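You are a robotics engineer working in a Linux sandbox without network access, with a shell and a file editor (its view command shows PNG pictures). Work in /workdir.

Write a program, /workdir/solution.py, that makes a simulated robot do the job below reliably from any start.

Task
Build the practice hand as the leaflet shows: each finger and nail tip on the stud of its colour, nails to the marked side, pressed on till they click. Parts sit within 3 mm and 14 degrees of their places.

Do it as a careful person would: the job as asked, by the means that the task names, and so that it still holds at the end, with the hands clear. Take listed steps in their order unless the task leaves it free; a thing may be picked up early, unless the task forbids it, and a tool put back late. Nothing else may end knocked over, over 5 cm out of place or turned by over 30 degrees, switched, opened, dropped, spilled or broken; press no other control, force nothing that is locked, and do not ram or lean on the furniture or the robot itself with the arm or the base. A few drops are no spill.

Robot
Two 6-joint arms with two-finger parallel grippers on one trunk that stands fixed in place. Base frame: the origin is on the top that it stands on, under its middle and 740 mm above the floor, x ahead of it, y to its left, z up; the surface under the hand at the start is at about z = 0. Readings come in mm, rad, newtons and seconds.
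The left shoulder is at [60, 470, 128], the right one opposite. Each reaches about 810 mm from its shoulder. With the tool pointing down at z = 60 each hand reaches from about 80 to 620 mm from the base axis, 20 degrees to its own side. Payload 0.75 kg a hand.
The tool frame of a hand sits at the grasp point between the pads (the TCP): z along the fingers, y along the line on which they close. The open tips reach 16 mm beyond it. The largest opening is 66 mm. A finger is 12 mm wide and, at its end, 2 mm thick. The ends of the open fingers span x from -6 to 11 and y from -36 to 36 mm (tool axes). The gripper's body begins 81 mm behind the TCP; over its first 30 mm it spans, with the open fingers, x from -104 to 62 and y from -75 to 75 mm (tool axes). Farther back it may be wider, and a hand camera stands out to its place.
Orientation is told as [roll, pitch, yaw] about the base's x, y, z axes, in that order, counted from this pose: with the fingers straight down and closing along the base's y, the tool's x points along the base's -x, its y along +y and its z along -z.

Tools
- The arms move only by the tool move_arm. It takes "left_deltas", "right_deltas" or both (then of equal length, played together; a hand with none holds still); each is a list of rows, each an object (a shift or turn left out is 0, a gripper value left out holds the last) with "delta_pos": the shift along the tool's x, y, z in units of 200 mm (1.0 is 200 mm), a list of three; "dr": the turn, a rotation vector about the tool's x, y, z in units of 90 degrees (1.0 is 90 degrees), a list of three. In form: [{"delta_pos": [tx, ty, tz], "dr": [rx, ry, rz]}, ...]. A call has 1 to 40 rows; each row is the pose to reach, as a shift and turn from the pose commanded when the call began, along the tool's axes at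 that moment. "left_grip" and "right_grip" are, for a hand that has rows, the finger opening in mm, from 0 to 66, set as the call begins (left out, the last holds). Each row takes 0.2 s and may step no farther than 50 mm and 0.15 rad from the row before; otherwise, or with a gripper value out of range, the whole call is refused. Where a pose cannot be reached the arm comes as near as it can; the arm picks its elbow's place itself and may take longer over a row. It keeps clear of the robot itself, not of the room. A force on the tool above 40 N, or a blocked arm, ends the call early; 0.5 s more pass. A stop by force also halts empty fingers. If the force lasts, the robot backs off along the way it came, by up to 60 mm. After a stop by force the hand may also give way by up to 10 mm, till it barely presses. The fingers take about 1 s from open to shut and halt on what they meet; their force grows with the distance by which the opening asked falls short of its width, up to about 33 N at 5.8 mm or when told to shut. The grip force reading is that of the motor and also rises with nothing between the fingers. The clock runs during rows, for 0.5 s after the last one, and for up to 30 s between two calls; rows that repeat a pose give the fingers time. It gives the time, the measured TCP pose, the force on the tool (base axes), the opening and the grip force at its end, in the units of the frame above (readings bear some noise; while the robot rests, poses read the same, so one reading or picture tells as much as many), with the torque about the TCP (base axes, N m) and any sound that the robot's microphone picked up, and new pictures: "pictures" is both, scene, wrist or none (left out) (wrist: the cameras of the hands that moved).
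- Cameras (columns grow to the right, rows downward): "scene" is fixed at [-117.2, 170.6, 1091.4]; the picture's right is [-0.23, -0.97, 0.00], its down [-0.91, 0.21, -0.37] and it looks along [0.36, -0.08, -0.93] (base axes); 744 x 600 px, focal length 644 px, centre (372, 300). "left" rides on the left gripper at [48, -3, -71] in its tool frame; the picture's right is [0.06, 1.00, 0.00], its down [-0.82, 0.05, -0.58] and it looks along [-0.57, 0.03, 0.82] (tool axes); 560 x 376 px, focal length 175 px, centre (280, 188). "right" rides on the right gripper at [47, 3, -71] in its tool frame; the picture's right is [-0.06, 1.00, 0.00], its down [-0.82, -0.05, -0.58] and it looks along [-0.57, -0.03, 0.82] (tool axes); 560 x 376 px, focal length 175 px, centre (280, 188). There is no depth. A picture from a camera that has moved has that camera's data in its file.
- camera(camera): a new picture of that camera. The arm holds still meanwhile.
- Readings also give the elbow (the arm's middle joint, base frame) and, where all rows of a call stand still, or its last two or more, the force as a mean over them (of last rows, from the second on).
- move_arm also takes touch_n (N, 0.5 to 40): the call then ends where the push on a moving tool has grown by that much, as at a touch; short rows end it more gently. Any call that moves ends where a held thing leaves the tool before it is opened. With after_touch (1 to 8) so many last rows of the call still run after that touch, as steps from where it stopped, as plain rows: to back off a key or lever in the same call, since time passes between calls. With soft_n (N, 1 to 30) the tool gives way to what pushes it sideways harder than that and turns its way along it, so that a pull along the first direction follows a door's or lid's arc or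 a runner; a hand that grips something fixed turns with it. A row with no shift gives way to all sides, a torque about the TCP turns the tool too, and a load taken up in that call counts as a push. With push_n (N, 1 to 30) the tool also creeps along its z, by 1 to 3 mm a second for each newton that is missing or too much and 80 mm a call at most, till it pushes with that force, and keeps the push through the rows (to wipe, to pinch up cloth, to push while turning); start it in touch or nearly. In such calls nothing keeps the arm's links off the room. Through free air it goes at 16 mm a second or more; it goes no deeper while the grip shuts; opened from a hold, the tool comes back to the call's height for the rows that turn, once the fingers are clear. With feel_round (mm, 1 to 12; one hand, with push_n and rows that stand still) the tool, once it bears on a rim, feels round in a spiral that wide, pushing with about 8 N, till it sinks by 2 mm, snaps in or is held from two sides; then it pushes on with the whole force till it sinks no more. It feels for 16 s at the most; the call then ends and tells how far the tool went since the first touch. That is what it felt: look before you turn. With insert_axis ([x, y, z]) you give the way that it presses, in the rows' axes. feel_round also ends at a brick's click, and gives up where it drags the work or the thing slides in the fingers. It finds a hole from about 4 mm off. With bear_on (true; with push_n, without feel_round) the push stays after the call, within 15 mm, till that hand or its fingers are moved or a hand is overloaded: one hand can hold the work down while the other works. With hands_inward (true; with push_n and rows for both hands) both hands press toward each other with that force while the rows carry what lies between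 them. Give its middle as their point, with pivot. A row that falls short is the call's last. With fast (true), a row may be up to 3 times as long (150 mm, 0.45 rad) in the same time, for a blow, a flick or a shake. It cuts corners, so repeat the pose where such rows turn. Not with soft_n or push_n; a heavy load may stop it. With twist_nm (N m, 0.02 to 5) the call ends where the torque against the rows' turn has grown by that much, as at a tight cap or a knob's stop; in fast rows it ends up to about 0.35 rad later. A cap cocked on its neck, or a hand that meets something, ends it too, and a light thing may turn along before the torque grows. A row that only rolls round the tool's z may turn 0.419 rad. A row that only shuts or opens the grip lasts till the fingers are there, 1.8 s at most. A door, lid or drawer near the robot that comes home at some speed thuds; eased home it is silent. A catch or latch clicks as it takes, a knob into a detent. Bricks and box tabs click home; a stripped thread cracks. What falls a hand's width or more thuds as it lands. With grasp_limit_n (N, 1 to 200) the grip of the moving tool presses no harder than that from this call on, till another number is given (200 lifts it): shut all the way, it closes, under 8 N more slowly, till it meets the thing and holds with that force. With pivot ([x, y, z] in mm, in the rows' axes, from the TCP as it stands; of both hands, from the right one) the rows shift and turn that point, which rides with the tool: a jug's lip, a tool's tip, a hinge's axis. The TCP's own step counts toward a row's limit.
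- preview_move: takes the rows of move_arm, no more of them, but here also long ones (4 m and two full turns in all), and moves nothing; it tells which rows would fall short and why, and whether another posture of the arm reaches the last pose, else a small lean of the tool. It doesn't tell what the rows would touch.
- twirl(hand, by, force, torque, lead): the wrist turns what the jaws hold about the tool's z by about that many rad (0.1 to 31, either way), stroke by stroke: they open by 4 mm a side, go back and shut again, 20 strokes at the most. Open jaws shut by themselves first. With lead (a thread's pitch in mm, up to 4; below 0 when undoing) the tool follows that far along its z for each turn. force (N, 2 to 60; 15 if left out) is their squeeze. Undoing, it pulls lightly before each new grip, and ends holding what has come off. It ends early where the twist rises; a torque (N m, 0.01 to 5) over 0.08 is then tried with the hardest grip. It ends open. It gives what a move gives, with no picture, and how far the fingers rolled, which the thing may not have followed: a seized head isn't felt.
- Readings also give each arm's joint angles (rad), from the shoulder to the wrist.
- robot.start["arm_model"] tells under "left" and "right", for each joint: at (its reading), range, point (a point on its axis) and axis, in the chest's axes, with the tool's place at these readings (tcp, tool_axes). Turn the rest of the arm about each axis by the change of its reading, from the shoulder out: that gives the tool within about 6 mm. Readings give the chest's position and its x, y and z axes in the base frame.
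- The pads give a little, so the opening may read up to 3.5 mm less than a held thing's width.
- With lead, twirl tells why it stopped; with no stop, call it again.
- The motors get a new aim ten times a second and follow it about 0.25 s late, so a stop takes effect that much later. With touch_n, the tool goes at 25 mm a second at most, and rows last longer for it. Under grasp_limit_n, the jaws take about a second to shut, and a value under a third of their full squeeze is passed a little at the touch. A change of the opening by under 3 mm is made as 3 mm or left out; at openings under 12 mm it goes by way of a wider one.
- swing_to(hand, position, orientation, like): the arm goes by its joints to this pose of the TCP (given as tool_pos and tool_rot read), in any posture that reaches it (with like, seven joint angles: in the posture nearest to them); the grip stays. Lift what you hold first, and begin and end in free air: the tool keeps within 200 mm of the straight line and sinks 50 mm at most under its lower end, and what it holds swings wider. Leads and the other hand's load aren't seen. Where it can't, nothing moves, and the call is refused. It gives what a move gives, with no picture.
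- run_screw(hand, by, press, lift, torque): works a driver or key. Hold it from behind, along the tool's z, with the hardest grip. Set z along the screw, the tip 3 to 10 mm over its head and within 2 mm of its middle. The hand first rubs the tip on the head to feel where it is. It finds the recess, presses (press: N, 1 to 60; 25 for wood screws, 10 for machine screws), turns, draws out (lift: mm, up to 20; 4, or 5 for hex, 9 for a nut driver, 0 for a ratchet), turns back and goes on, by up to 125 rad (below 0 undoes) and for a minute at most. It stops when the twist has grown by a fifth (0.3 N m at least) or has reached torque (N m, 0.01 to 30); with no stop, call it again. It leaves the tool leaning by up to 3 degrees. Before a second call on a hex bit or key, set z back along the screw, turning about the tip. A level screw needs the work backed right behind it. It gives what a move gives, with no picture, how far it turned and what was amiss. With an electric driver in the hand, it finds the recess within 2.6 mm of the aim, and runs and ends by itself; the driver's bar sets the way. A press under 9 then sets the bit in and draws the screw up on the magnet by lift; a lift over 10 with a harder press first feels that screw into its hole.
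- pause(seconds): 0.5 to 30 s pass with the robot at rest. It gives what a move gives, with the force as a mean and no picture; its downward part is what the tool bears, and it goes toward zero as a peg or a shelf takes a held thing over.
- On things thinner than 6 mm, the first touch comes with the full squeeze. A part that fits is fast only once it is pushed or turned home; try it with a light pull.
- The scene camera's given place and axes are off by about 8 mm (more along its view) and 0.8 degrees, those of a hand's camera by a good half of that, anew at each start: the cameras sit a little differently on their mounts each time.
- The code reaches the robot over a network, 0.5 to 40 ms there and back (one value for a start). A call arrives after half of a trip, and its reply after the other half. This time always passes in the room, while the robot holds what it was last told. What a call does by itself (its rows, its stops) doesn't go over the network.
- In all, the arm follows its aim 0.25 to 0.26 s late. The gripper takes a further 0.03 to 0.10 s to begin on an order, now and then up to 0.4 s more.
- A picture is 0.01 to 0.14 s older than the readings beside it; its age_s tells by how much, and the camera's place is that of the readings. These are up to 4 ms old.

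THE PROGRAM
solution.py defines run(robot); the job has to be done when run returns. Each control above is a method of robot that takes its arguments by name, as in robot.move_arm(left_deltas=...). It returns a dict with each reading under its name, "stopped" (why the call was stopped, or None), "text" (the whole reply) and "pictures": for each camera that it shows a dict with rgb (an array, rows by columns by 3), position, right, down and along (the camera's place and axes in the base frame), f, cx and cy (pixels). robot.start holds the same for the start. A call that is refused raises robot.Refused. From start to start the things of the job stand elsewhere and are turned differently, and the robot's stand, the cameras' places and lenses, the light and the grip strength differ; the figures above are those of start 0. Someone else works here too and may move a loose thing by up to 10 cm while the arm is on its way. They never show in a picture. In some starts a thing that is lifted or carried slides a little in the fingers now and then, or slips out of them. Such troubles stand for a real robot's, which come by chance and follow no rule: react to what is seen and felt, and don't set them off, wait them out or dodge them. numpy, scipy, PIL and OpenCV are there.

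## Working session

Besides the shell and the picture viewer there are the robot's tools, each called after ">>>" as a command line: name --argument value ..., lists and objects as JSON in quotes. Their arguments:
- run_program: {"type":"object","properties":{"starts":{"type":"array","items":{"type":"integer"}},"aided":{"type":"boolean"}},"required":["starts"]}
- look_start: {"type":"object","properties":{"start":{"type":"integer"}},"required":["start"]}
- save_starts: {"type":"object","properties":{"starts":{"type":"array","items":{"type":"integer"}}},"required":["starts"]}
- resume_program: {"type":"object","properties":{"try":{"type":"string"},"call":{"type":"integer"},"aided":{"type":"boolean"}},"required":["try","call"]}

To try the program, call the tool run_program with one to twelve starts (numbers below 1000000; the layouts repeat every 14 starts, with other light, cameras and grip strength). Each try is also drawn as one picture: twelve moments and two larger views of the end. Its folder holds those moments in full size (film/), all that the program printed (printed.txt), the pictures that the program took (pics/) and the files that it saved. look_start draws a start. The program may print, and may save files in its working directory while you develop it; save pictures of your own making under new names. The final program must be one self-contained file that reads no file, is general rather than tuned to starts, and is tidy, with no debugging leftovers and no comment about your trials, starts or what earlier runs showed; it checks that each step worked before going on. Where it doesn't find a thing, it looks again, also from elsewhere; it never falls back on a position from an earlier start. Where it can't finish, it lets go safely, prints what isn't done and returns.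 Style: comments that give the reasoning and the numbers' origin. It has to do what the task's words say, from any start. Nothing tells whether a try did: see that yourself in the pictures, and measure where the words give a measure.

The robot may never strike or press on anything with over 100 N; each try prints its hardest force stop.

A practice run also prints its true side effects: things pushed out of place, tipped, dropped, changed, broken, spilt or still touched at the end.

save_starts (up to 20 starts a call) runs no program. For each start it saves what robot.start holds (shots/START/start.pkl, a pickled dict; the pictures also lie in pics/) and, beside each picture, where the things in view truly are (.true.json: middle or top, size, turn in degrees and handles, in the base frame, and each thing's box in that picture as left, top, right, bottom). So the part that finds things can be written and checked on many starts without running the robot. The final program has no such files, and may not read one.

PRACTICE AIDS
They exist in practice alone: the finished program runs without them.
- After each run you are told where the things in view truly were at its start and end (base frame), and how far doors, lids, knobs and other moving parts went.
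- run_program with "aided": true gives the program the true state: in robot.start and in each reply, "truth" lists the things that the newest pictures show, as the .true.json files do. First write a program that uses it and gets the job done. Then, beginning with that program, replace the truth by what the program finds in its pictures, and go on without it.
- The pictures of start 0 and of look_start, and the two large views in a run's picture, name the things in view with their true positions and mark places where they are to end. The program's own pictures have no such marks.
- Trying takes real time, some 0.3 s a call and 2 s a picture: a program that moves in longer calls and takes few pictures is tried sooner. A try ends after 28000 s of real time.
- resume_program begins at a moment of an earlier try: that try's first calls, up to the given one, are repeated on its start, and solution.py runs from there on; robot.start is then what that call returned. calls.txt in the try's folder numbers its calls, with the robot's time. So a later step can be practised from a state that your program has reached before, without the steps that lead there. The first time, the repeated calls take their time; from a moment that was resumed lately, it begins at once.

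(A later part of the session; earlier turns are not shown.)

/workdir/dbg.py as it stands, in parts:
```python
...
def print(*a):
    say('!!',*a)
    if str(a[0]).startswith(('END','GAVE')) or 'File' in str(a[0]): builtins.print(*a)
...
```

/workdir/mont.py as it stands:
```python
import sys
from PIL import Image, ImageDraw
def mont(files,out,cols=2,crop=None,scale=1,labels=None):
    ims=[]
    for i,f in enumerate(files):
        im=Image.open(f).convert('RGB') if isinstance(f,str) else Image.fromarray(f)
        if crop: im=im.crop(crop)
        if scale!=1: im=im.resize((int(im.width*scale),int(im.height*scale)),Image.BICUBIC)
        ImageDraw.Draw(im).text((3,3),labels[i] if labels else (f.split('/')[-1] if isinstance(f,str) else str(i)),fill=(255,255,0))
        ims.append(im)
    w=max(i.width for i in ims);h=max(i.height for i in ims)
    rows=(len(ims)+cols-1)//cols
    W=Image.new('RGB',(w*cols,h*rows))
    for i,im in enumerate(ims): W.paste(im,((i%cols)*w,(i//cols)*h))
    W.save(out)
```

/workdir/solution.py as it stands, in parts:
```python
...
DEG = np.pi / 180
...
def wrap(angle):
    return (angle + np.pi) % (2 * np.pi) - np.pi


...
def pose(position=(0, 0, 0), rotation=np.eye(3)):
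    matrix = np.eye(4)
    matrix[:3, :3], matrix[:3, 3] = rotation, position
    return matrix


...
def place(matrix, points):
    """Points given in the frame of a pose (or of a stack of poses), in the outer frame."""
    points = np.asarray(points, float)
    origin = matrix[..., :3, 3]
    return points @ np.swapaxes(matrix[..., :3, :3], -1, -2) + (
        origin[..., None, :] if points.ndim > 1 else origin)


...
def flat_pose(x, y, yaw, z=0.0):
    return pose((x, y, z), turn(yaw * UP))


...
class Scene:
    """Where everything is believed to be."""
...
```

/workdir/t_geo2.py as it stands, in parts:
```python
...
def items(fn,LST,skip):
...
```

>>> run_program --starts '[80,81,82,83,84,85]'

```text
start 80: the program ran to its end; ended at 1451 s after 810 calls; force stops 0; side effects: none; picture: runs/037_start80/film.png
truly, at the start (base frame, mm): practice hand stand middle [174.0, 16.0, 57.0], turned 139.0 degrees; practice thumb middle [235.0, 157.0, 10.0], turned -145.0 degrees; nail tip middle [226.0, -260.0, 36.0], turned -124.0 degrees; yellow banded finger middle [203.0, 328.0, 28.0], turned 45.0 degrees; nail tip middle [114.0, -113.0, 8.0], turned -75.0 degrees; green banded finger middle [311.0, 300.0, 9.0], turned -1.0 degrees; nail tip middle [125.0, -326.0, 9.0], turned -101.0 degrees; blue banded finger middle [33.0, 151.0, 8.0], turned -135.0 degrees; nail tip middle [63.0, -157.0, 7.0], turned 15.0 degrees; purple banded finger middle [68.0, 341.0, 7.0], turned -28.0 degrees; nail tip middle [142.0, -255.0, 33.0], turned -74.0 degrees; practice hand parts board middle [189.0, -218.0, 10.0], turned -94.0 degrees; towel middle [420.0, 779.0, 20.0], its own corners [[342.0, 677.0, 22.0], [396.0, 792.0, 2.0], [340.0, 905.0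, 8.0], [535.0, 748.0, 3.0]], 36% lying open; practice hand parts board middle [165.0, 253.0, 10.0], turned -78.0 degrees
truly, at the end (base frame, mm): practice hand stand middle [173.0, 16.0, 57.0], turned 137.0 degrees; practice thumb middle [215.0, -23.0, 90.0], turned 136.0 degrees; nail tip middle [215.0, -23.0, 121.0], turned 136.0 degrees; yellow banded finger middle [192.0, -2.0, 131.0], turned 133.0 degrees; nail tip middle [193.0, -2.0, 167.0], turned 137.0 degrees; green banded finger middle [176.0, 13.0, 136.0], turned 139.0 degrees; nail tip middle [176.0, 14.0, 177.0], turned 134.0 degrees; blue banded finger middle [159.0, 29.0, 133.0], turned 134.0 degrees; nail tip middle [159.0, 29.0, 171.0], turned 133.0 degrees; purple banded finger middle [142.0, 45.0, 126.0], turned 136.0 degrees; nail tip middle [142.0, 45.0, 156.0], turned 136.0 degrees; practice hand parts board middle [192.0, -220.0, 10.0], turned -94.0 degrees; practice hand parts board middle [169.0, 236.0, 10.0], turned -78.0 degrees; practice hand leaflet middle [448.0, 31.0, 133.0], turned -88.0 degrees
All ten parts have clicked home.

start 81: the program ran to its end; ended at 1591 s after 839 calls; force stops 0; side effects: none; picture: runs/037_start81/film.png
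truly, at the start (base frame, mm): practice hand stand middle [164.0, 28.0, 57.0], turned 75.0 degrees; practice thumb middle [169.0, 365.0, 10.0], turned 92.0 degrees; nail tip middle [205.0, -257.0, 36.0], turned -120.0 degrees; yellow banded finger middle [245.0, 156.0, 8.0], turned 96.0 degrees; nail tip middle [235.0, -337.0, 7.0], turned 59.0 degrees; green banded finger middle [317.0, 222.0, 9.0], turned 22.0 degrees; nail tip middle [165.0, -177.0, 35.0], turned -30.0 degrees; blue banded finger middle [301.0, 179.0, 8.0], turned 8.0 degrees; purple banded finger middle [125.0, 354.0, 16.0], turned -161.0 degrees; nail tip middle [23.0, -262.0, 6.0], turned 159.0 degrees; practice hand parts board middle [165.0, 253.0, 10.0], turned -90.0 degrees
truly, at the end (base frame, mm): practice hand stand middle [164.0, 28.0, 57.0], turned 75.0 degrees; practice thumb middle [148.0, -27.0, 90.0], turned 75.0 degrees; nail tip middle [149.0, -27.0, 121.0], turned 74.0 degrees; yellow banded finger middle [156.0, 2.0, 131.0], turned 71.0 degrees; nail tip middle [157.0, 2.0, 167.0], turned 74.0 degrees; green banded finger middle [163.0, 24.0, 136.0], turned 75.0 degrees; nail tip middle [163.0, 24.0, 177.0], turned 77.0 degrees; blue banded finger middle [169.0, 46.0, 133.0], turned 74.0 degrees; nail tip middle [169.0, 46.0, 171.0], turned 69.0 degrees; purple banded finger middle [175.0, 69.0, 126.0], turned 74.0 degrees; nail tip middle [175.0, 68.0, 156.0], turned 76.0 degrees; practice hand parts board middle [166.0, -235.0, 10.0], turned -90.0 degrees; practice hand parts board middle [159.0, 224.0, 10.0], turned -90.0 degrees; practice hand leaflet middle [454.0, 24.0, 133.0], turned -84.0 degrees
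The yellow nail tip: the jaws did not get down round it.
All ten parts have clicked home.

start 82: the program ran to its end; ended at 1509 s after 840 calls; force stops 0; side effects: none; picture: runs/037_start82/film.png
truly, at the start (base frame, mm): practice hand stand middle [209.0, 11.0, 57.0], turned -178.0 degrees; practice thumb middle [120.0, 213.0, 35.0], turned -90.0 degrees; nail tip middle [206.0, -245.0, 36.0], turned -99.0 degrees; yellow banded finger middle [218.0, 347.0, 8.0], turned -88.0 degrees; nail tip middle [65.0, -214.0, 34.0], turned -69.0 degrees; green banded finger middle [245.0, 293.0, 47.0], turned -110.0 degrees; nail tip middle [224.0, -314.0, 9.0], turned -59.0 degrees; blue banded finger middle [147.0, 150.0, 8.0], turned -92.0 degrees; nail tip middle [214.0, -156.0, 34.0], turned -144.0 degrees; purple banded finger middle [205.0, 213.0, 37.0], turned 86.0 degrees; nail tip middle [60.0, -154.0, 6.0], turned 117.0 degrees; towel middle [420.0, 779.0, 20.0], its own corners [[342.0, 677.0, 22.0], [396.0, 792.0, 2.0], [340.0, 905.0, 8.0], [535.0, 748.0, 3.0]], 36% lying open; practice hand leaflet middle [490.0, 115.0, 133.0], turned -82.0 degrees; practice hand parts board middle [165.0, 253.0, 10.0], turned -90.0 degrees; practice hand parts board middle [154.0, -223.0, 10.0], turned -69.0 degrees
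truly, at the end (base frame, mm): practice hand stand middle [210.0, 11.0, 57.0], turned -179.0 degrees; practice thumb middle [267.0, 12.0, 90.0], turned 180.0 degrees; nail tip middle [267.0, 12.0, 121.0], turned 179.0 degrees; yellow banded finger middle [237.0, 11.0, 131.0], turned -176.0 degrees; nail tip middle [237.0, 11.0, 167.0], turned -178.0 degrees; green banded finger middle [214.0, 11.0, 136.0], turned 179.0 degrees; nail tip middle [214.0, 11.0, 177.0], turned 180.0 degrees; blue banded finger middle [191.0, 10.0, 133.0], turned -177.0 degrees; nail tip middle [191.0, 11.0, 171.0], turned -178.0 degrees; purple banded finger middle [168.0, 10.0, 126.0], turned -176.0 degrees; nail tip middle [168.0, 10.0, 156.0], turned -179.0 degrees; practice hand parts board middle [165.0, 254.0, 10.0], turned -90.0 degrees; practice hand parts board middle [157.0, -233.0, 10.0], turned -68.0 degrees; practice hand leaflet middle [490.0, 115.0, 133.0], turned -82.0 degrees
The yellow finger: its creases are not to be seen.
The green nail tip: the right arm stopped in row 2 (right hand): the held thing left the tool; the commanded pose is now the measured one.
The purple nail tip: it does not go onto its stud.
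All ten parts have clicked home.

start 83: the program ran to its end; ended at 1300 s after 720 calls; force stops 0; side effects: none; picture: runs/037_start83/film.png
truly, at the start (base frame, mm): practice hand stand middle [253.0, -2.0, 57.0], turned -134.0 degrees; practice thumb middle [294.0, 332.0, 10.0], turned -135.0 degrees; nail tip middle [231.0, -91.0, 9.0], turned -76.0 degrees; yellow banded finger middle [199.0, 202.0, 42.0], turned -57.0 degrees; nail tip middle [35.0, -208.0, 7.0], turned 177.0 degrees; green banded finger middle [242.0, 281.0, 47.0], turned -112.0 degrees; nail tip middle [251.0, -384.0, 7.0], turned -77.0 degrees; blue banded finger middle [82.0, 286.0, 44.0], turned -22.0 degrees; nail tip middle [305.0, -204.0, 19.0], turned 62.0 degrees; nail tip middle [105.0, -312.0, 6.0], turned 125.0 degrees; towel middle [420.0, 779.0, 20.0], its own corners [[342.0, 677.0, 22.0], [396.0, 792.0, 2.0], [340.0, 905.0, 8.0], [535.0, 748.0, 3.0]], 36% lying open; practice hand parts board middle [161.0, 243.0, 10.0], turned -92.0 degrees; practice hand parts board middle [167.0, -219.0, 10.0], turned -93.0 degrees; tray middle [170.0, 767.0, 11.0], turned -90.0 degrees
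truly, at the end (base frame, mm): practice hand stand middle [253.0, -2.0, 57.0], turned -134.0 degrees; practice thumb middle [293.0, 39.0, 90.0], turned -134.0 degrees; nail tip middle [293.0, 40.0, 121.0], turned -136.0 degrees; yellow banded finger middle [272.0, 17.0, 131.0], turned -140.0 degrees; nail tip middle [271.0, 18.0, 167.0], turned -133.0 degrees; green banded finger middle [256.0, 1.0, 136.0], turned -137.0 degrees; nail tip middle [255.0, 1.0, 177.0], turned -136.0 degrees; blue banded finger middle [239.0, -15.0, 133.0], turned -136.0 degrees; nail tip middle [239.0, -15.0, 171.0], turned -133.0 degrees; purple banded finger middle [223.0, -32.0, 126.0], turned -137.0 degrees; nail tip middle [223.0, -32.0, 156.0], turned -138.0 degrees; practice hand parts board middle [182.0, -211.0, 10.0], turned -92.0 degrees; practice hand parts board middle [162.0, 227.0, 10.0], turned -93.0 degrees; practice hand leaflet middle [474.0, 17.0, 133.0], turned -94.0 degrees
All ten parts have clicked home.

start 84: the program ran to its end; ended at 1218 s after 682 calls; force stops 0; side effects: none; picture: runs/037_start84/film.png
truly, at the start (base frame, mm): practice hand stand middle [256.0, 11.0, 57.0], turned 96.0 degrees; practice thumb middle [120.0, 213.0, 35.0], turned -90.0 degrees; nail tip middle [332.0, -281.0, 8.0], turned -178.0 degrees; yellow banded finger middle [205.0, 213.0, 42.0], turned -55.0 degrees; nail tip middle [189.0, -315.0, 7.0], turned -89.0 degrees; green banded finger middle [165.0, 293.0, 47.0], turned 127.0 degrees; nail tip middle [169.0, -174.0, 35.0], turned -32.0 degrees; blue banded finger middle [177.0, 349.0, 8.0], turned 95.0 degrees; nail tip middle [0.0, -118.0, 8.0], turned -64.0 degrees; purple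 banded finger middle [273.0, 136.0, 7.0], turned 68.0 degrees; nail tip middle [32.0, -254.0, 6.0], turned -166.0 degrees; practice hand parts board middle [168.0, -213.0, 10.0], turned -92.0 degrees; practice hand parts board middle [165.0, 253.0, 10.0], turned -90.0 degrees; towel middle [420.0, 779.0, 20.0], its own corners [[342.0, 677.0, 22.0], [396.0, 792.0, 2.0], [340.0, 905.0, 8.0], [535.0, 748.0, 3.0]], 36% lying open; practice hand leaflet middle [471.0, -75.0, 133.0], turned -95.0 degrees
truly, at the end (base frame, mm): practice hand stand middle [256.0, 12.0, 57.0], turned 97.0 degrees; practice thumb middle [264.0, -45.0, 90.0], turned 95.0 degrees; nail tip middle [264.0, -45.0, 121.0], turned 95.0 degrees; yellow banded finger middle [260.0, -15.0, 131.0], turned 92.0 degrees; nail tip middle [260.0, -15.0, 167.0], turned 97.0 degrees; green banded finger middle [257.0, 8.0, 136.0], turned 99.0 degrees; nail tip middle [257.0, 8.0, 177.0], turned 96.0 degrees; blue banded finger middle [254.0, 31.0, 133.0], turned 100.0 degrees; nail tip middle [254.0, 31.0, 171.0], turned 101.0 degrees; purple banded finger middle [251.0, 53.0, 126.0], turned 96.0 degrees; nail tip middle [251.0, 53.0, 156.0], turned 94.0 degrees; practice hand parts board middle [165.0, 238.0, 10.0], turned -89.0 degrees; practice hand parts board middle [179.0, -210.0, 10.0], turned -89.0 degrees; practice hand leaflet middle [471.0, -75.0, 133.0], turned -95.0 degrees
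All ten parts have clicked home.

start 85: the program ran to its end; ended at 1421 s after 758 calls; force stops 0; side effects: none; picture: runs/037_start85/film.png
truly, at the start (base frame, mm): practice hand stand middle [175.0, 3.0, 57.0], turned 150.0 degrees; practice thumb middle [354.0, 197.0, 10.0], turned 6.0 degrees; nail tip middle [312.0, -266.0, 9.0], turned 166.0 degrees; yellow banded finger middle [209.0, 154.0, 8.0], turned -98.0 degrees; nail tip middle [163.0, -110.0, 9.0], turned -89.0 degrees; green banded finger middle [15.0, 262.0, 9.0], turned 160.0 degrees; nail tip middle [307.0, -315.0, 9.0], turned 32.0 degrees; blue banded finger middle [156.0, 128.0, 8.0], turned 59.0 degrees; nail tip middle [187.0, -218.0, 34.0], turned 52.0 degrees; purple banded finger middle [37.0, 224.0, 8.0], turned 180.0 degrees; nail tip middle [122.0, -285.0, 33.0], turned -84.0 degrees; practice hand parts board middle [176.0, -258.0, 10.0], turned -104.0 degrees; practice hand leaflet middle [456.0, 131.0, 133.0], turned -100.0 degrees; towel middle [420.0, 779.0, 20.0], its own corners [[342.0, 677.0, 22.0], [396.0, 792.0, 2.0], [340.0, 905.0, 8.0], [535.0, 748.0, 3.0]], 36% lying open; practice hand parts board middle [165.0, 253.0, 10.0], turned -90.0 degrees
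truly, at the end (base frame, mm): practice hand stand middle [174.0, 3.0, 57.0], turned 151.0 degrees; practice thumb middle [225.0, -26.0, 90.0], turned 147.0 degrees; nail tip middle [225.0, -25.0, 121.0], turned 152.0 degrees; yellow banded finger middle [198.0, -11.0, 131.0], turned 149.0 degrees; nail tip middle [198.0, -10.0, 168.0], turned 151.0 degrees; green banded finger middle [178.0, 1.0, 136.0], turned 155.0 degrees; nail tip middle [178.0, 1.0, 177.0], turned 150.0 degrees; blue banded finger middle [158.0, 12.0, 133.0], turned 148.0 degrees; nail tip middle [158.0, 12.0, 171.0], turned 147.0 degrees; purple banded finger middle [138.0, 23.0, 126.0], turned 150.0 degrees; nail tip middle [138.0, 23.0, 156.0], turned 152.0 degrees; practice hand parts board middle [183.0, 244.0, 10.0], turned -91.0 degrees; practice hand parts board middle [160.0, -262.0, 10.0], turned -105.0 degrees; practice hand leaflet middle [457.0, 131.0, 133.0], turned -100.0 degrees
The yellow finger: it is not where it was.
The yellow finger: it is not where it was.
All ten parts have clicked home.
```

View /workdir/runs/037_start82/film.png

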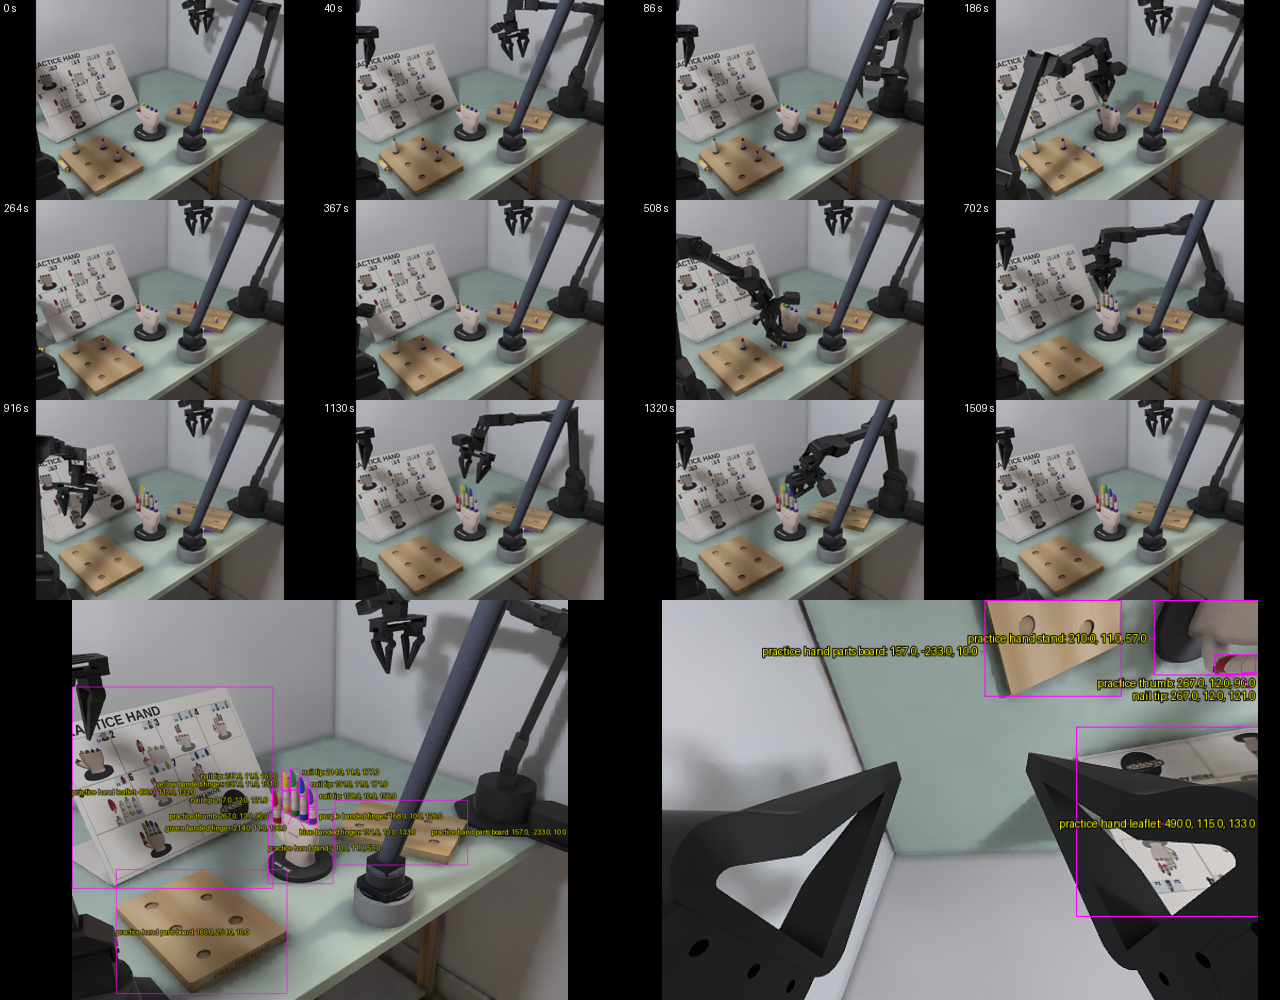

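```bash
cd /workdir; ls runs/037_start82 runs/037_start82/film
```

```text
runs/037_start82:
calls.txt
film
film.png
pics
printed.txt
solution.py

runs/037_start82/film:
00_0s.png
01_40s.png
02_86s.png
03_186s.png
04_264s.png
05_367s.png
06_508s.png
07_702s.png
08_916s.png
09_1130s.png
10_1320s.png
11_1509s.png
```

>>> run_program --starts '[86,87,88,89,90,91]'

```text
start 86: the program ran to its end; ended at 1734 s after 929 calls; force stops 0; side effects: none; picture: runs/038_start86/film.png
truly, at the start (base frame, mm): practice hand stand middle [147.0, -27.0, 57.0], turned -82.0 degrees; practice thumb middle [63.0, 184.0, 35.0], turned -96.0 degrees; nail tip middle [5.0, -204.0, 8.0], turned 11.0 degrees; yellow banded finger middle [51.0, 112.0, 8.0], turned -87.0 degrees; nail tip middle [54.0, -220.0, 34.0], turned -93.0 degrees; green banded finger middle [196.0, 251.0, 47.0], turned -116.0 degrees; nail tip middle [119.0, -170.0, 8.0], turned 101.0 degrees; blue banded finger middle [-14.0, 283.0, 8.0], turned -18.0 degrees; nail tip middle [227.0, -170.0, 7.0], turned 95.0 degrees; purple banded finger middle [262.0, 301.0, 7.0], turned 33.0 degrees; nail tip middle [-20.0, -296.0, 6.0], turned 157.0 degrees; towel middle [370.0, 729.0, 20.0], its own corners [[293.0, 627.0, 22.0], [347.0, 742.0, 2.0], [290.0, 855.0, 8.0], [485.0, 698.0, 3.0]], 36% lying open; practice hand parts board middle [132.0, -265.0, 10.0], turned -93.0 degrees; practice hand leaflet middle [419.0, -73.0, 133.0], turned -93.0 degrees
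truly, at the end (base frame, mm): practice hand stand middle [148.0, -27.0, 57.0], turned -84.0 degrees; practice thumb middle [142.0, 31.0, 90.0], turned -87.0 degrees; nail tip middle [141.0, 31.0, 121.0], turned -85.0 degrees; yellow banded finger middle [145.0, 0.0, 131.0], turned -82.0 degrees; nail tip middle [145.0, 0.0, 167.0], turned -89.0 degrees; green banded finger middle [148.0, -22.0, 136.0], turned -85.0 degrees; nail tip middle [147.0, -22.0, 177.0], turned -84.0 degrees; blue banded finger middle [150.0, -45.0, 133.0], turned -82.0 degrees; nail tip middle [150.0, -45.0, 171.0], turned -83.0 degrees; purple banded finger middle [153.0, -68.0, 126.0], turned -80.0 degrees; nail tip middle [153.0, -68.0, 156.0], turned -83.0 degrees; practice hand parts board middle [133.0, -278.0, 10.0], turned -98.0 degrees; practice hand parts board middle [123.0, 216.0, 10.0], turned -98.0 degrees; practice hand leaflet middle [419.0, -73.0, 133.0], turned -93.0 degrees
The red nail tip: it is not where it was.
All ten parts have clicked home.

start 87: the program ran to its end; ended at 1303 s after 738 calls; force stops 0; side effects: none; picture: runs/038_start87/film.png
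truly, at the start (base frame, mm): practice hand stand middle [257.0, 44.0, 57.0], turned -116.0 degrees; practice thumb middle [295.0, 300.0, 10.0], turned -169.0 degrees; nail tip middle [273.0, -346.0, 10.0], turned 136.0 degrees; yellow banded finger middle [208.0, 205.0, 42.0], turned -53.0 degrees; nail tip middle [80.0, -148.0, 7.0], turned -79.0 degrees; green banded finger middle [245.0, 286.0, 47.0], turned -108.0 degrees; blue banded finger middle [28.0, 197.0, 8.0], turned -173.0 degrees; nail tip middle [228.0, -177.0, 34.0], turned -156.0 degrees; purple banded finger middle [125.0, 203.0, 37.0], turned -111.0 degrees; nail tip middle [203.0, -127.0, 6.0], turned -98.0 degrees; practice hand parts board middle [155.0, -229.0, 10.0], turned -81.0 degrees; practice hand parts board middle [167.0, 244.0, 10.0], turned -88.0 degrees; towel middle [420.0, 779.0, 20.0], its own corners [[343.0, 677.0, 22.0], [397.0, 792.0, 2.0], [340.0, 905.0, 8.0], [535.0, 748.0, 3.0]], 36% lying open; tray middle [170.0, 767.0, 11.0], turned -90.0 degrees
truly, at the end (base frame, mm): practice hand stand middle [254.0, 42.0, 57.0], turned -114.0 degrees; practice thumb middle [278.0, 95.0, 90.0], turned -113.0 degrees; nail tip middle [278.0, 95.0, 121.0], turned -114.0 degrees; yellow banded finger middle [265.0, 67.0, 131.0], turned -115.0 degrees; nail tip middle [265.0, 67.0, 167.0], turned -113.0 degrees; green banded finger middle [256.0, 46.0, 136.0], turned -119.0 degrees; nail tip middle [256.0, 46.0, 177.0], turned -115.0 degrees; blue banded finger middle [247.0, 25.0, 133.0], turned -116.0 degrees; nail tip middle [246.0, 24.0, 171.0], turned -112.0 degrees; purple banded finger middle [237.0, 4.0, 126.0], turned -117.0 degrees; nail tip middle [237.0, 4.0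, 156.0], turned -117.0 degrees; practice hand parts board middle [158.0, -246.0, 10.0], turned -81.0 degrees; practice hand parts board middle [152.0, 245.0, 10.0], turned -84.0 degrees; practice hand leaflet middle [486.0, 78.0, 133.0], turned -81.0 degrees
All ten parts have clicked home.

start 88: the program ran to its end; ended at 1417 s after 803 calls; force stops 0; side effects: none; picture: runs/038_start88/film.png
truly, at the start (base frame, mm): practice hand stand middle [167.0, 33.0, 57.0], turned -71.0 degrees; practice thumb middle [79.0, 137.0, 10.0], turned -123.0 degrees; nail tip middle [205.0, -257.0, 36.0], turned -120.0 degrees; yellow banded finger middle [136.0, 351.0, 8.0], turned 84.0 degrees; nail tip middle [132.0, -96.0, 7.0], turned -62.0 degrees; green banded finger middle [248.0, 274.0, 47.0], turned -119.0 degrees; nail tip middle [220.0, -122.0, 7.0], turned 121.0 degrees; blue banded finger middle [25.0, 288.0, 16.0], turned 99.0 degrees; nail tip middle [198.0, -319.0, 7.0], turned -51.0 degrees; purple banded finger middle [114.0, 214.0, 37.0], turned -54.0 degrees; nail tip middle [122.0, -320.0, 6.0], turned -99.0 degrees; towel middle [420.0, 779.0, 20.0], its own corners [[342.0, 677.0, 22.0], [396.0, 792.0, 2.0], [340.0, 905.0, 8.0], [535.0, 748.0, 3.0]], 36% lying open; practice hand parts board middle [165.0, -217.0, 10.0], turned -90.0 degrees; practice hand parts board middle [162.0, 247.0, 10.0], turned -99.0 degrees; tray middle [170.0, 767.0, 11.0], turned -90.0 degrees; practice hand leaflet middle [489.0, -89.0, 133.0], turned -106.0 degrees
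truly, at the end (base frame, mm): practice hand stand middle [164.0, 32.0, 57.0], turned -69.0 degrees; practice thumb middle [144.0, 86.0, 90.0], turned -72.0 degrees; nail tip middle [143.0, 86.0, 122.0], turned -74.0 degrees; yellow banded finger middle [154.0, 57.0, 131.0], turned -72.0 degrees; nail tip middle [154.0, 57.0, 167.0], turned -70.0 degrees; green banded finger middle [163.0, 36.0, 136.0], turned -69.0 degrees; nail tip middle [162.0, 36.0, 177.0], turned -66.0 degrees; blue banded finger middle [171.0, 14.0, 133.0], turned -60.0 degrees; nail tip middle [171.0, 14.0, 171.0], turned -67.0 degrees; purple banded finger middle [179.0, -7.0, 126.0], turned -72.0 degrees; nail tip middle [179.0, -7.0, 156.0], turned -72.0 degrees; practice hand parts board middle [159.0, 233.0, 10.0], turned -99.0 degrees; practice hand parts board middle [170.0, -203.0, 10.0], turned -91.0 degrees; practice hand leaflet middle [489.0, -89.0, 133.0], turned -106.0 degrees
All ten parts have clicked home.

start 89: the program ran to its end; ended at 1678 s after 921 calls; force stops 0; side effects: none; picture: runs/038_start89/film.png
truly, at the start (base frame, mm): practice hand stand middle [188.0, -30.0, 57.0], turned 102.0 degrees; practice thumb middle [30.0, 123.0, 10.0], turned -180.0 degrees; nail tip middle [31.0, -207.0, 8.0], turned 27.0 degrees; yellow banded finger middle [214.0, 99.0, 8.0], turned -96.0 degrees; nail tip middle [35.0, -274.0, 8.0], turned 172.0 degrees; green banded finger middle [155.0, 300.0, 9.0], turned 87.0 degrees; blue banded finger middle [106.0, 92.0, 8.0], turned -105.0 degrees; nail tip middle [245.0, -227.0, 34.0], turned -165.0 degrees; purple banded finger middle [37.0, 292.0, 8.0], turned -180.0 degrees; nail tip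 middle [287.0, -175.0, 6.0], turned -161.0 degrees; towel middle [420.0, 729.0, 20.0], its own corners [[343.0, 627.0, 22.0], [397.0, 742.0, 2.0], [340.0, 855.0, 8.0], [535.0, 698.0, 3.0]], 36% lying open; practice hand parts board middle [165.0, -267.0, 10.0], turned -90.0 degrees; tray middle [170.0, 717.0, 11.0], turned -90.0 degrees
truly, at the end (base frame, mm): practice hand stand middle [186.0, -24.0, 57.0], turned 102.0 degrees; practice thumb middle [199.0, -80.0, 90.0], turned 103.0 degrees; nail tip middle [199.0, -80.0, 121.0], turned 103.0 degrees; yellow banded finger middle [192.0, -51.0, 131.0], turned 101.0 degrees; nail tip middle [192.0, -51.0, 167.0], turned 105.0 degrees; green banded finger middle [187.0, -28.0, 136.0], turned 100.0 degrees; nail tip middle [188.0, -28.0, 177.0], turned 100.0 degrees; blue banded finger middle [182.0, -6.0, 133.0], turned 102.0 degrees; nail tip middle [183.0, -6.0, 171.0], turned 104.0 degrees; purple banded finger middle [177.0, 17.0, 126.0], turned 102.0 degrees; nail tip middle [178.0, 16.0, 156.0], turned 99.0 degrees; practice hand parts board middle [179.0, -271.0, 10.0], turned -94.0 degrees; practice hand parts board middle [172.0, 206.0, 10.0], turned -88.0 degrees
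The purple finger: it is not where it was.
All ten parts have clicked home.

start 90: the program ran to its end; ended at 1239 s after 685 calls; force stops 0; side effects: none; picture: runs/038_start90/film.png
truly, at the start (base frame, mm): practice hand stand middle [152.0, 24.0, 57.0], turned -90.0 degrees; practice thumb middle [126.0, 206.0, 35.0], turned -87.0 degrees; nail tip middle [203.0, -257.0, 36.0], turned -121.0 degrees; yellow banded finger middle [211.0, 210.0, 42.0], turned -52.0 degrees; nail tip middle [44.0, -310.0, 7.0], turned -88.0 degrees; green banded finger middle [249.0, 349.0, 9.0], turned 86.0 degrees; nail tip middle [304.0, -144.0, 9.0], turned 2.0 degrees; blue banded finger middle [189.0, 359.0, 8.0], turned 90.0 degrees; nail tip middle [60.0, -101.0, 8.0], turned -74.0 degrees; purple banded finger middle [301.0, 256.0, 7.0], turned 6.0 degrees; nail tip middle [245.0, -179.0, 33.0], turned 31.0 degrees; practice hand parts board middle [163.0, -217.0, 10.0], turned -91.0 degrees; towel middle [420.0, 779.0, 20.0], its own corners [[343.0, 677.0, 22.0], [397.0, 792.0, 2.0], [340.0, 905.0, 8.0], [535.0, 748.0, 3.0]], 36% lying open; practice hand parts board middle [169.0, 248.0, 10.0], turned -87.0 degrees; practice hand leaflet middle [476.0, 14.0, 133.0], turned -80.0 degrees; tray middle [170.0, 767.0, 11.0], turned -90.0 degrees
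truly, at the end (base frame, mm): practice hand stand middle [152.0, 24.0, 57.0], turned -90.0 degrees; practice thumb middle [152.0, 82.0, 90.0], turned -91.0 degrees; nail tip middle [152.0, 82.0, 121.0], turned -92.0 degrees; yellow banded finger middle [152.0, 52.0, 131.0], turned -92.0 degrees; nail tip middle [152.0, 52.0, 168.0], turned -90.0 degrees; green banded finger middle [152.0, 29.0, 136.0], turned -89.0 degrees; nail tip middle [152.0, 29.0, 177.0], turned -89.0 degrees; blue banded finger middle [152.0, 6.0, 133.0], turned -92.0 degrees; nail tip middle [152.0, 6.0, 171.0], turned -85.0 degrees; purple banded finger middle [152.0, -17.0, 126.0], turned -88.0 degrees; nail tip middle [152.0, -18.0, 156.0], turned -92.0 degrees; practice hand parts board middle [153.0, 241.0, 10.0], turned -87.0 degrees; practice hand parts board middle [163.0, -217.0, 10.0], turned -91.0 degrees
All ten parts have clicked home.

start 91: the program ran to its end; ended at 1481 s after 814 calls; force stops 0; side effects: none; picture: runs/038_start91/film.png
truly, at the start (base frame, mm): practice hand stand middle [199.0, 25.0, 57.0], turned -104.0 degrees; practice thumb middle [112.0, 202.0, 35.0], turned -94.0 degrees; nail tip middle [303.0, -284.0, 8.0], turned -5.0 degrees; yellow banded finger middle [264.0, 325.0, 8.0], turned 89.0 degrees; nail tip middle [268.0, -112.0, 7.0], turned 79.0 degrees; green banded finger middle [242.0, 272.0, 47.0], turned -114.0 degrees; nail tip middle [26.0, -211.0, 8.0], turned 158.0 degrees; blue banded finger middle [24.0, 196.0, 8.0], turned -19.0 degrees; nail tip middle [180.0, -340.0, 8.0], turned -81.0 degrees; purple banded finger middle [128.0, 336.0, 7.0], turned 95.0 degrees; nail tip middle [162.0,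 -177.0, 33.0], turned -65.0 degrees; practice hand parts board middle [165.0, -217.0, 10.0], turned -90.0 degrees; towel middle [420.0, 779.0, 20.0], its own corners [[343.0, 677.0, 22.0], [397.0, 792.0, 2.0], [340.0, 905.0, 8.0], [535.0, 748.0, 3.0]], 36% lying open; practice hand parts board middle [160.0, 238.0, 10.0], turned -94.0 degrees
truly, at the end (base frame, mm): practice hand stand middle [199.0, 26.0, 57.0], turned -102.0 degrees; practice thumb middle [211.0, 83.0, 90.0], turned -102.0 degrees; nail tip middle [211.0, 82.0, 122.0], turned -102.0 degrees; yellow banded finger middle [205.0, 53.0, 131.0], turned -105.0 degrees; nail tip middle [204.0, 53.0, 167.0], turned -102.0 degrees; green banded finger middle [200.0, 30.0, 136.0], turned -106.0 degrees; nail tip middle [200.0, 30.0, 177.0], turned -100.0 degrees; blue banded finger middle [195.0, 8.0, 133.0], turned -103.0 degrees; nail tip middle [195.0, 8.0, 171.0], turned -101.0 degrees; purple banded finger middle [190.0, -15.0, 126.0], turned -105.0 degrees; nail tip middle [190.0, -15.0, 156.0], turned -105.0 degrees; practice hand parts board middle [173.0, 229.0, 10.0], turned -93.0 degrees; practice hand parts board middle [155.0, -216.0, 10.0], turned -93.0 degrees
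The green nail tip: the right arm stopped in row 4 (right hand): the held thing left the tool; the commanded pose is now the measured one.
All ten parts have clicked home.
```

```bash
cd /workdir; grep -n "^COLLARS\|^FINGERS\|^NAILS" -A2 solution.py | head -12; cat > t_end.py <<'EOF'
from dev import *
E={
80:"173 16 137|215 -23 90 136|215 -23 121 136|192 -2 131 133|193 -2 167 137|176 13 136 139|176 14 177 134|159 29 133 134|159 29 171 133|142 45 126 136|142 45 156 136",
81:"164 28 75|148 -27 90 75|149 -27 121 74|156 2 131 71|157 2 167 74|163 24 136 75|163 24 177 77|169 46 133 74|169 46 171 69|175 69 126 74|175 68 156 76",
82:"210 11 -179|267 12 90 180|267 12 121 179|237 11 131 -176|237 11 167 -178|214 11 136 179|214 11 177 180|191 10 133 -177|191 11 171 -178|168 10 126 -176|168 10 156 -179",
83:"253 -2 -134|293 39 90 -134|293 40 121 -136|272 17 131 -140|271 18 167 -133|256 1 136 -137|255 1 177 -136|239 -15 133 -136|239 -15 171 -133|223 -32 126 -137|223 -32 156 -138",
84:"256 12 97|264 -45 90 95|264 -45 121 95|260 -15 131 92|260 -15 167 97|257 8 136 99|257 8 177 96|254 31 133 100|254 31 171 101|251 53 126 96|251 53 156 94",
85:"174 3 151|225 -26 90 147|225 -25 121 152|198 -11 131 149|198 -10 168 151|178 1 136 155|178 1 177 150|158 12 133 148|158 12 171 147|138 23 126 150|138 23 156 152",
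86:"148 -27 -84|142 31 90 -87|141 31 121 -85|145 0 131 -82|145 0 167 -89|148 -22 136 -85|147 -22 177 -84|150 -45 133 -82|150 -45 171 -83|153 -68 126 -80|153 -68 156 -83",
87:"254 42 -114|278 95 90 -113|278 95 121 -114|265 67 131 -115|265 67 167 -113|256 46 136 -119|256 46 177 -115|247 25 133 -116|246 24 171 -112|237 4 126 -117|237 4 156 -117",
88:"164 32 -69|144 86 90 -72|143 86 122 -74|154 57 131 -72|154 57 167 -70|163 36 136 -69|162 36 177 -66|171 14 133 -60|171 14 171 -67|179 -7 126 -72|179 -7 156 -72",
89:"186 -24 102|199 -80 90 103|199 -80 121 103|192 -51 131 101|192 -51 167 105|187 -28 136 100|188 -28 177 100|182 -6 133 102|183 -6 171 104|177 17 126 102|178 16 156 99",
90:"152 24 -90|152 82 90 -91|152 82 121 -92|152 52 131 -92|152 52 168 -90|152 29 136 -89|152 29 177 -89|152 6 133 -92|152 6 171 -85|152 -17 126 -88|152 -18 156 -92",
91:"199 26 -102|211 83 90 -102|211 82 122 -102|205 53 131 -105|204 53 167 -102|200 30 136 -106|200 30 177 -100|195 8 133 -103|195 8 171 -101|190 -15 126 -105|190 -15 156 -105",
}
P=Scene().parts; order=[P[i+5*j] for i in range(5) for j in (0,1)]
for s,t in E.items():
    r=[list(map(float,x.split())) for x in t.split('|')]; S=flat_pose(*r[0][:2],r[0][2]*DEG)@pose(7*X)
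    d=[np.linalg.norm(place(S@p.seat,p.middle)-q[:3]) for p,q in zip(order,r[1:])]
    y=[wrap((q[3]-r[0][2])*DEG)/DEG for q in r[1:]]
    yn=[wrap((r[2+2*i][3]-r[1+2*i][3])*DEG)/DEG for i in range(5)]
    print(s,'worst mm %.1f'%max(d),'worst deg %.0f'%max(map(abs,y)),'nail-vs-finger %.0f'%max(map(abs,yn)))
EOF
OMP_NUM_THREADS=1 python3 t_end.py
```

```text
499:FINGERS = {"red": (10, 40), "yellow": (8.5, 54), "green": (9, 63), "blue": (8.5, 58), "purple": (7.5, 44)}
500:NAILS = {"red": (9, 42), "yellow": (8, 38), "green": (8.5, 40), "blue": (8, 37), "purple": (7, 35)}
501:COLLARS = {"red": (-64.9, 0, 70), "yellow": (-34.5, 0, 104), "green": (-11.5, 0, 104),
502-           "blue": (11.5, 0, 104), "purple": (34.5, 0, 104)}
503-STUD_HEIGHT, BAND_HEIGHT, KNUCKLE = 10.0, 11.0, 0.565  # the knuckle as a share of the body
80 worst mm 1.3 worst deg 4 nail-vs-finger 5
81 worst mm 1.4 worst deg 6 nail-vs-finger 5
82 worst mm 0.9 worst deg 3 nail-vs-finger 3
83 worst mm 1.3 worst deg 6 nail-vs-finger 7
84 worst mm 1.1 worst deg 5 nail-vs-finger 5
85 worst mm 1.1 worst deg 4 nail-vs-finger 5
86 worst mm 1.0 worst deg 5 nail-vs-finger 7
87 worst mm 1.3 worst deg 5 nail-vs-finger 4
88 worst mm 1.0 worst deg 9 nail-vs-finger 7
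89 worst mm 1.2 worst deg 3 nail-vs-finger 4
90 worst mm 1.1 worst deg 5 nail-vs-finger 7
91 worst mm 1.2 worst deg 4 nail-vs-finger 6
```

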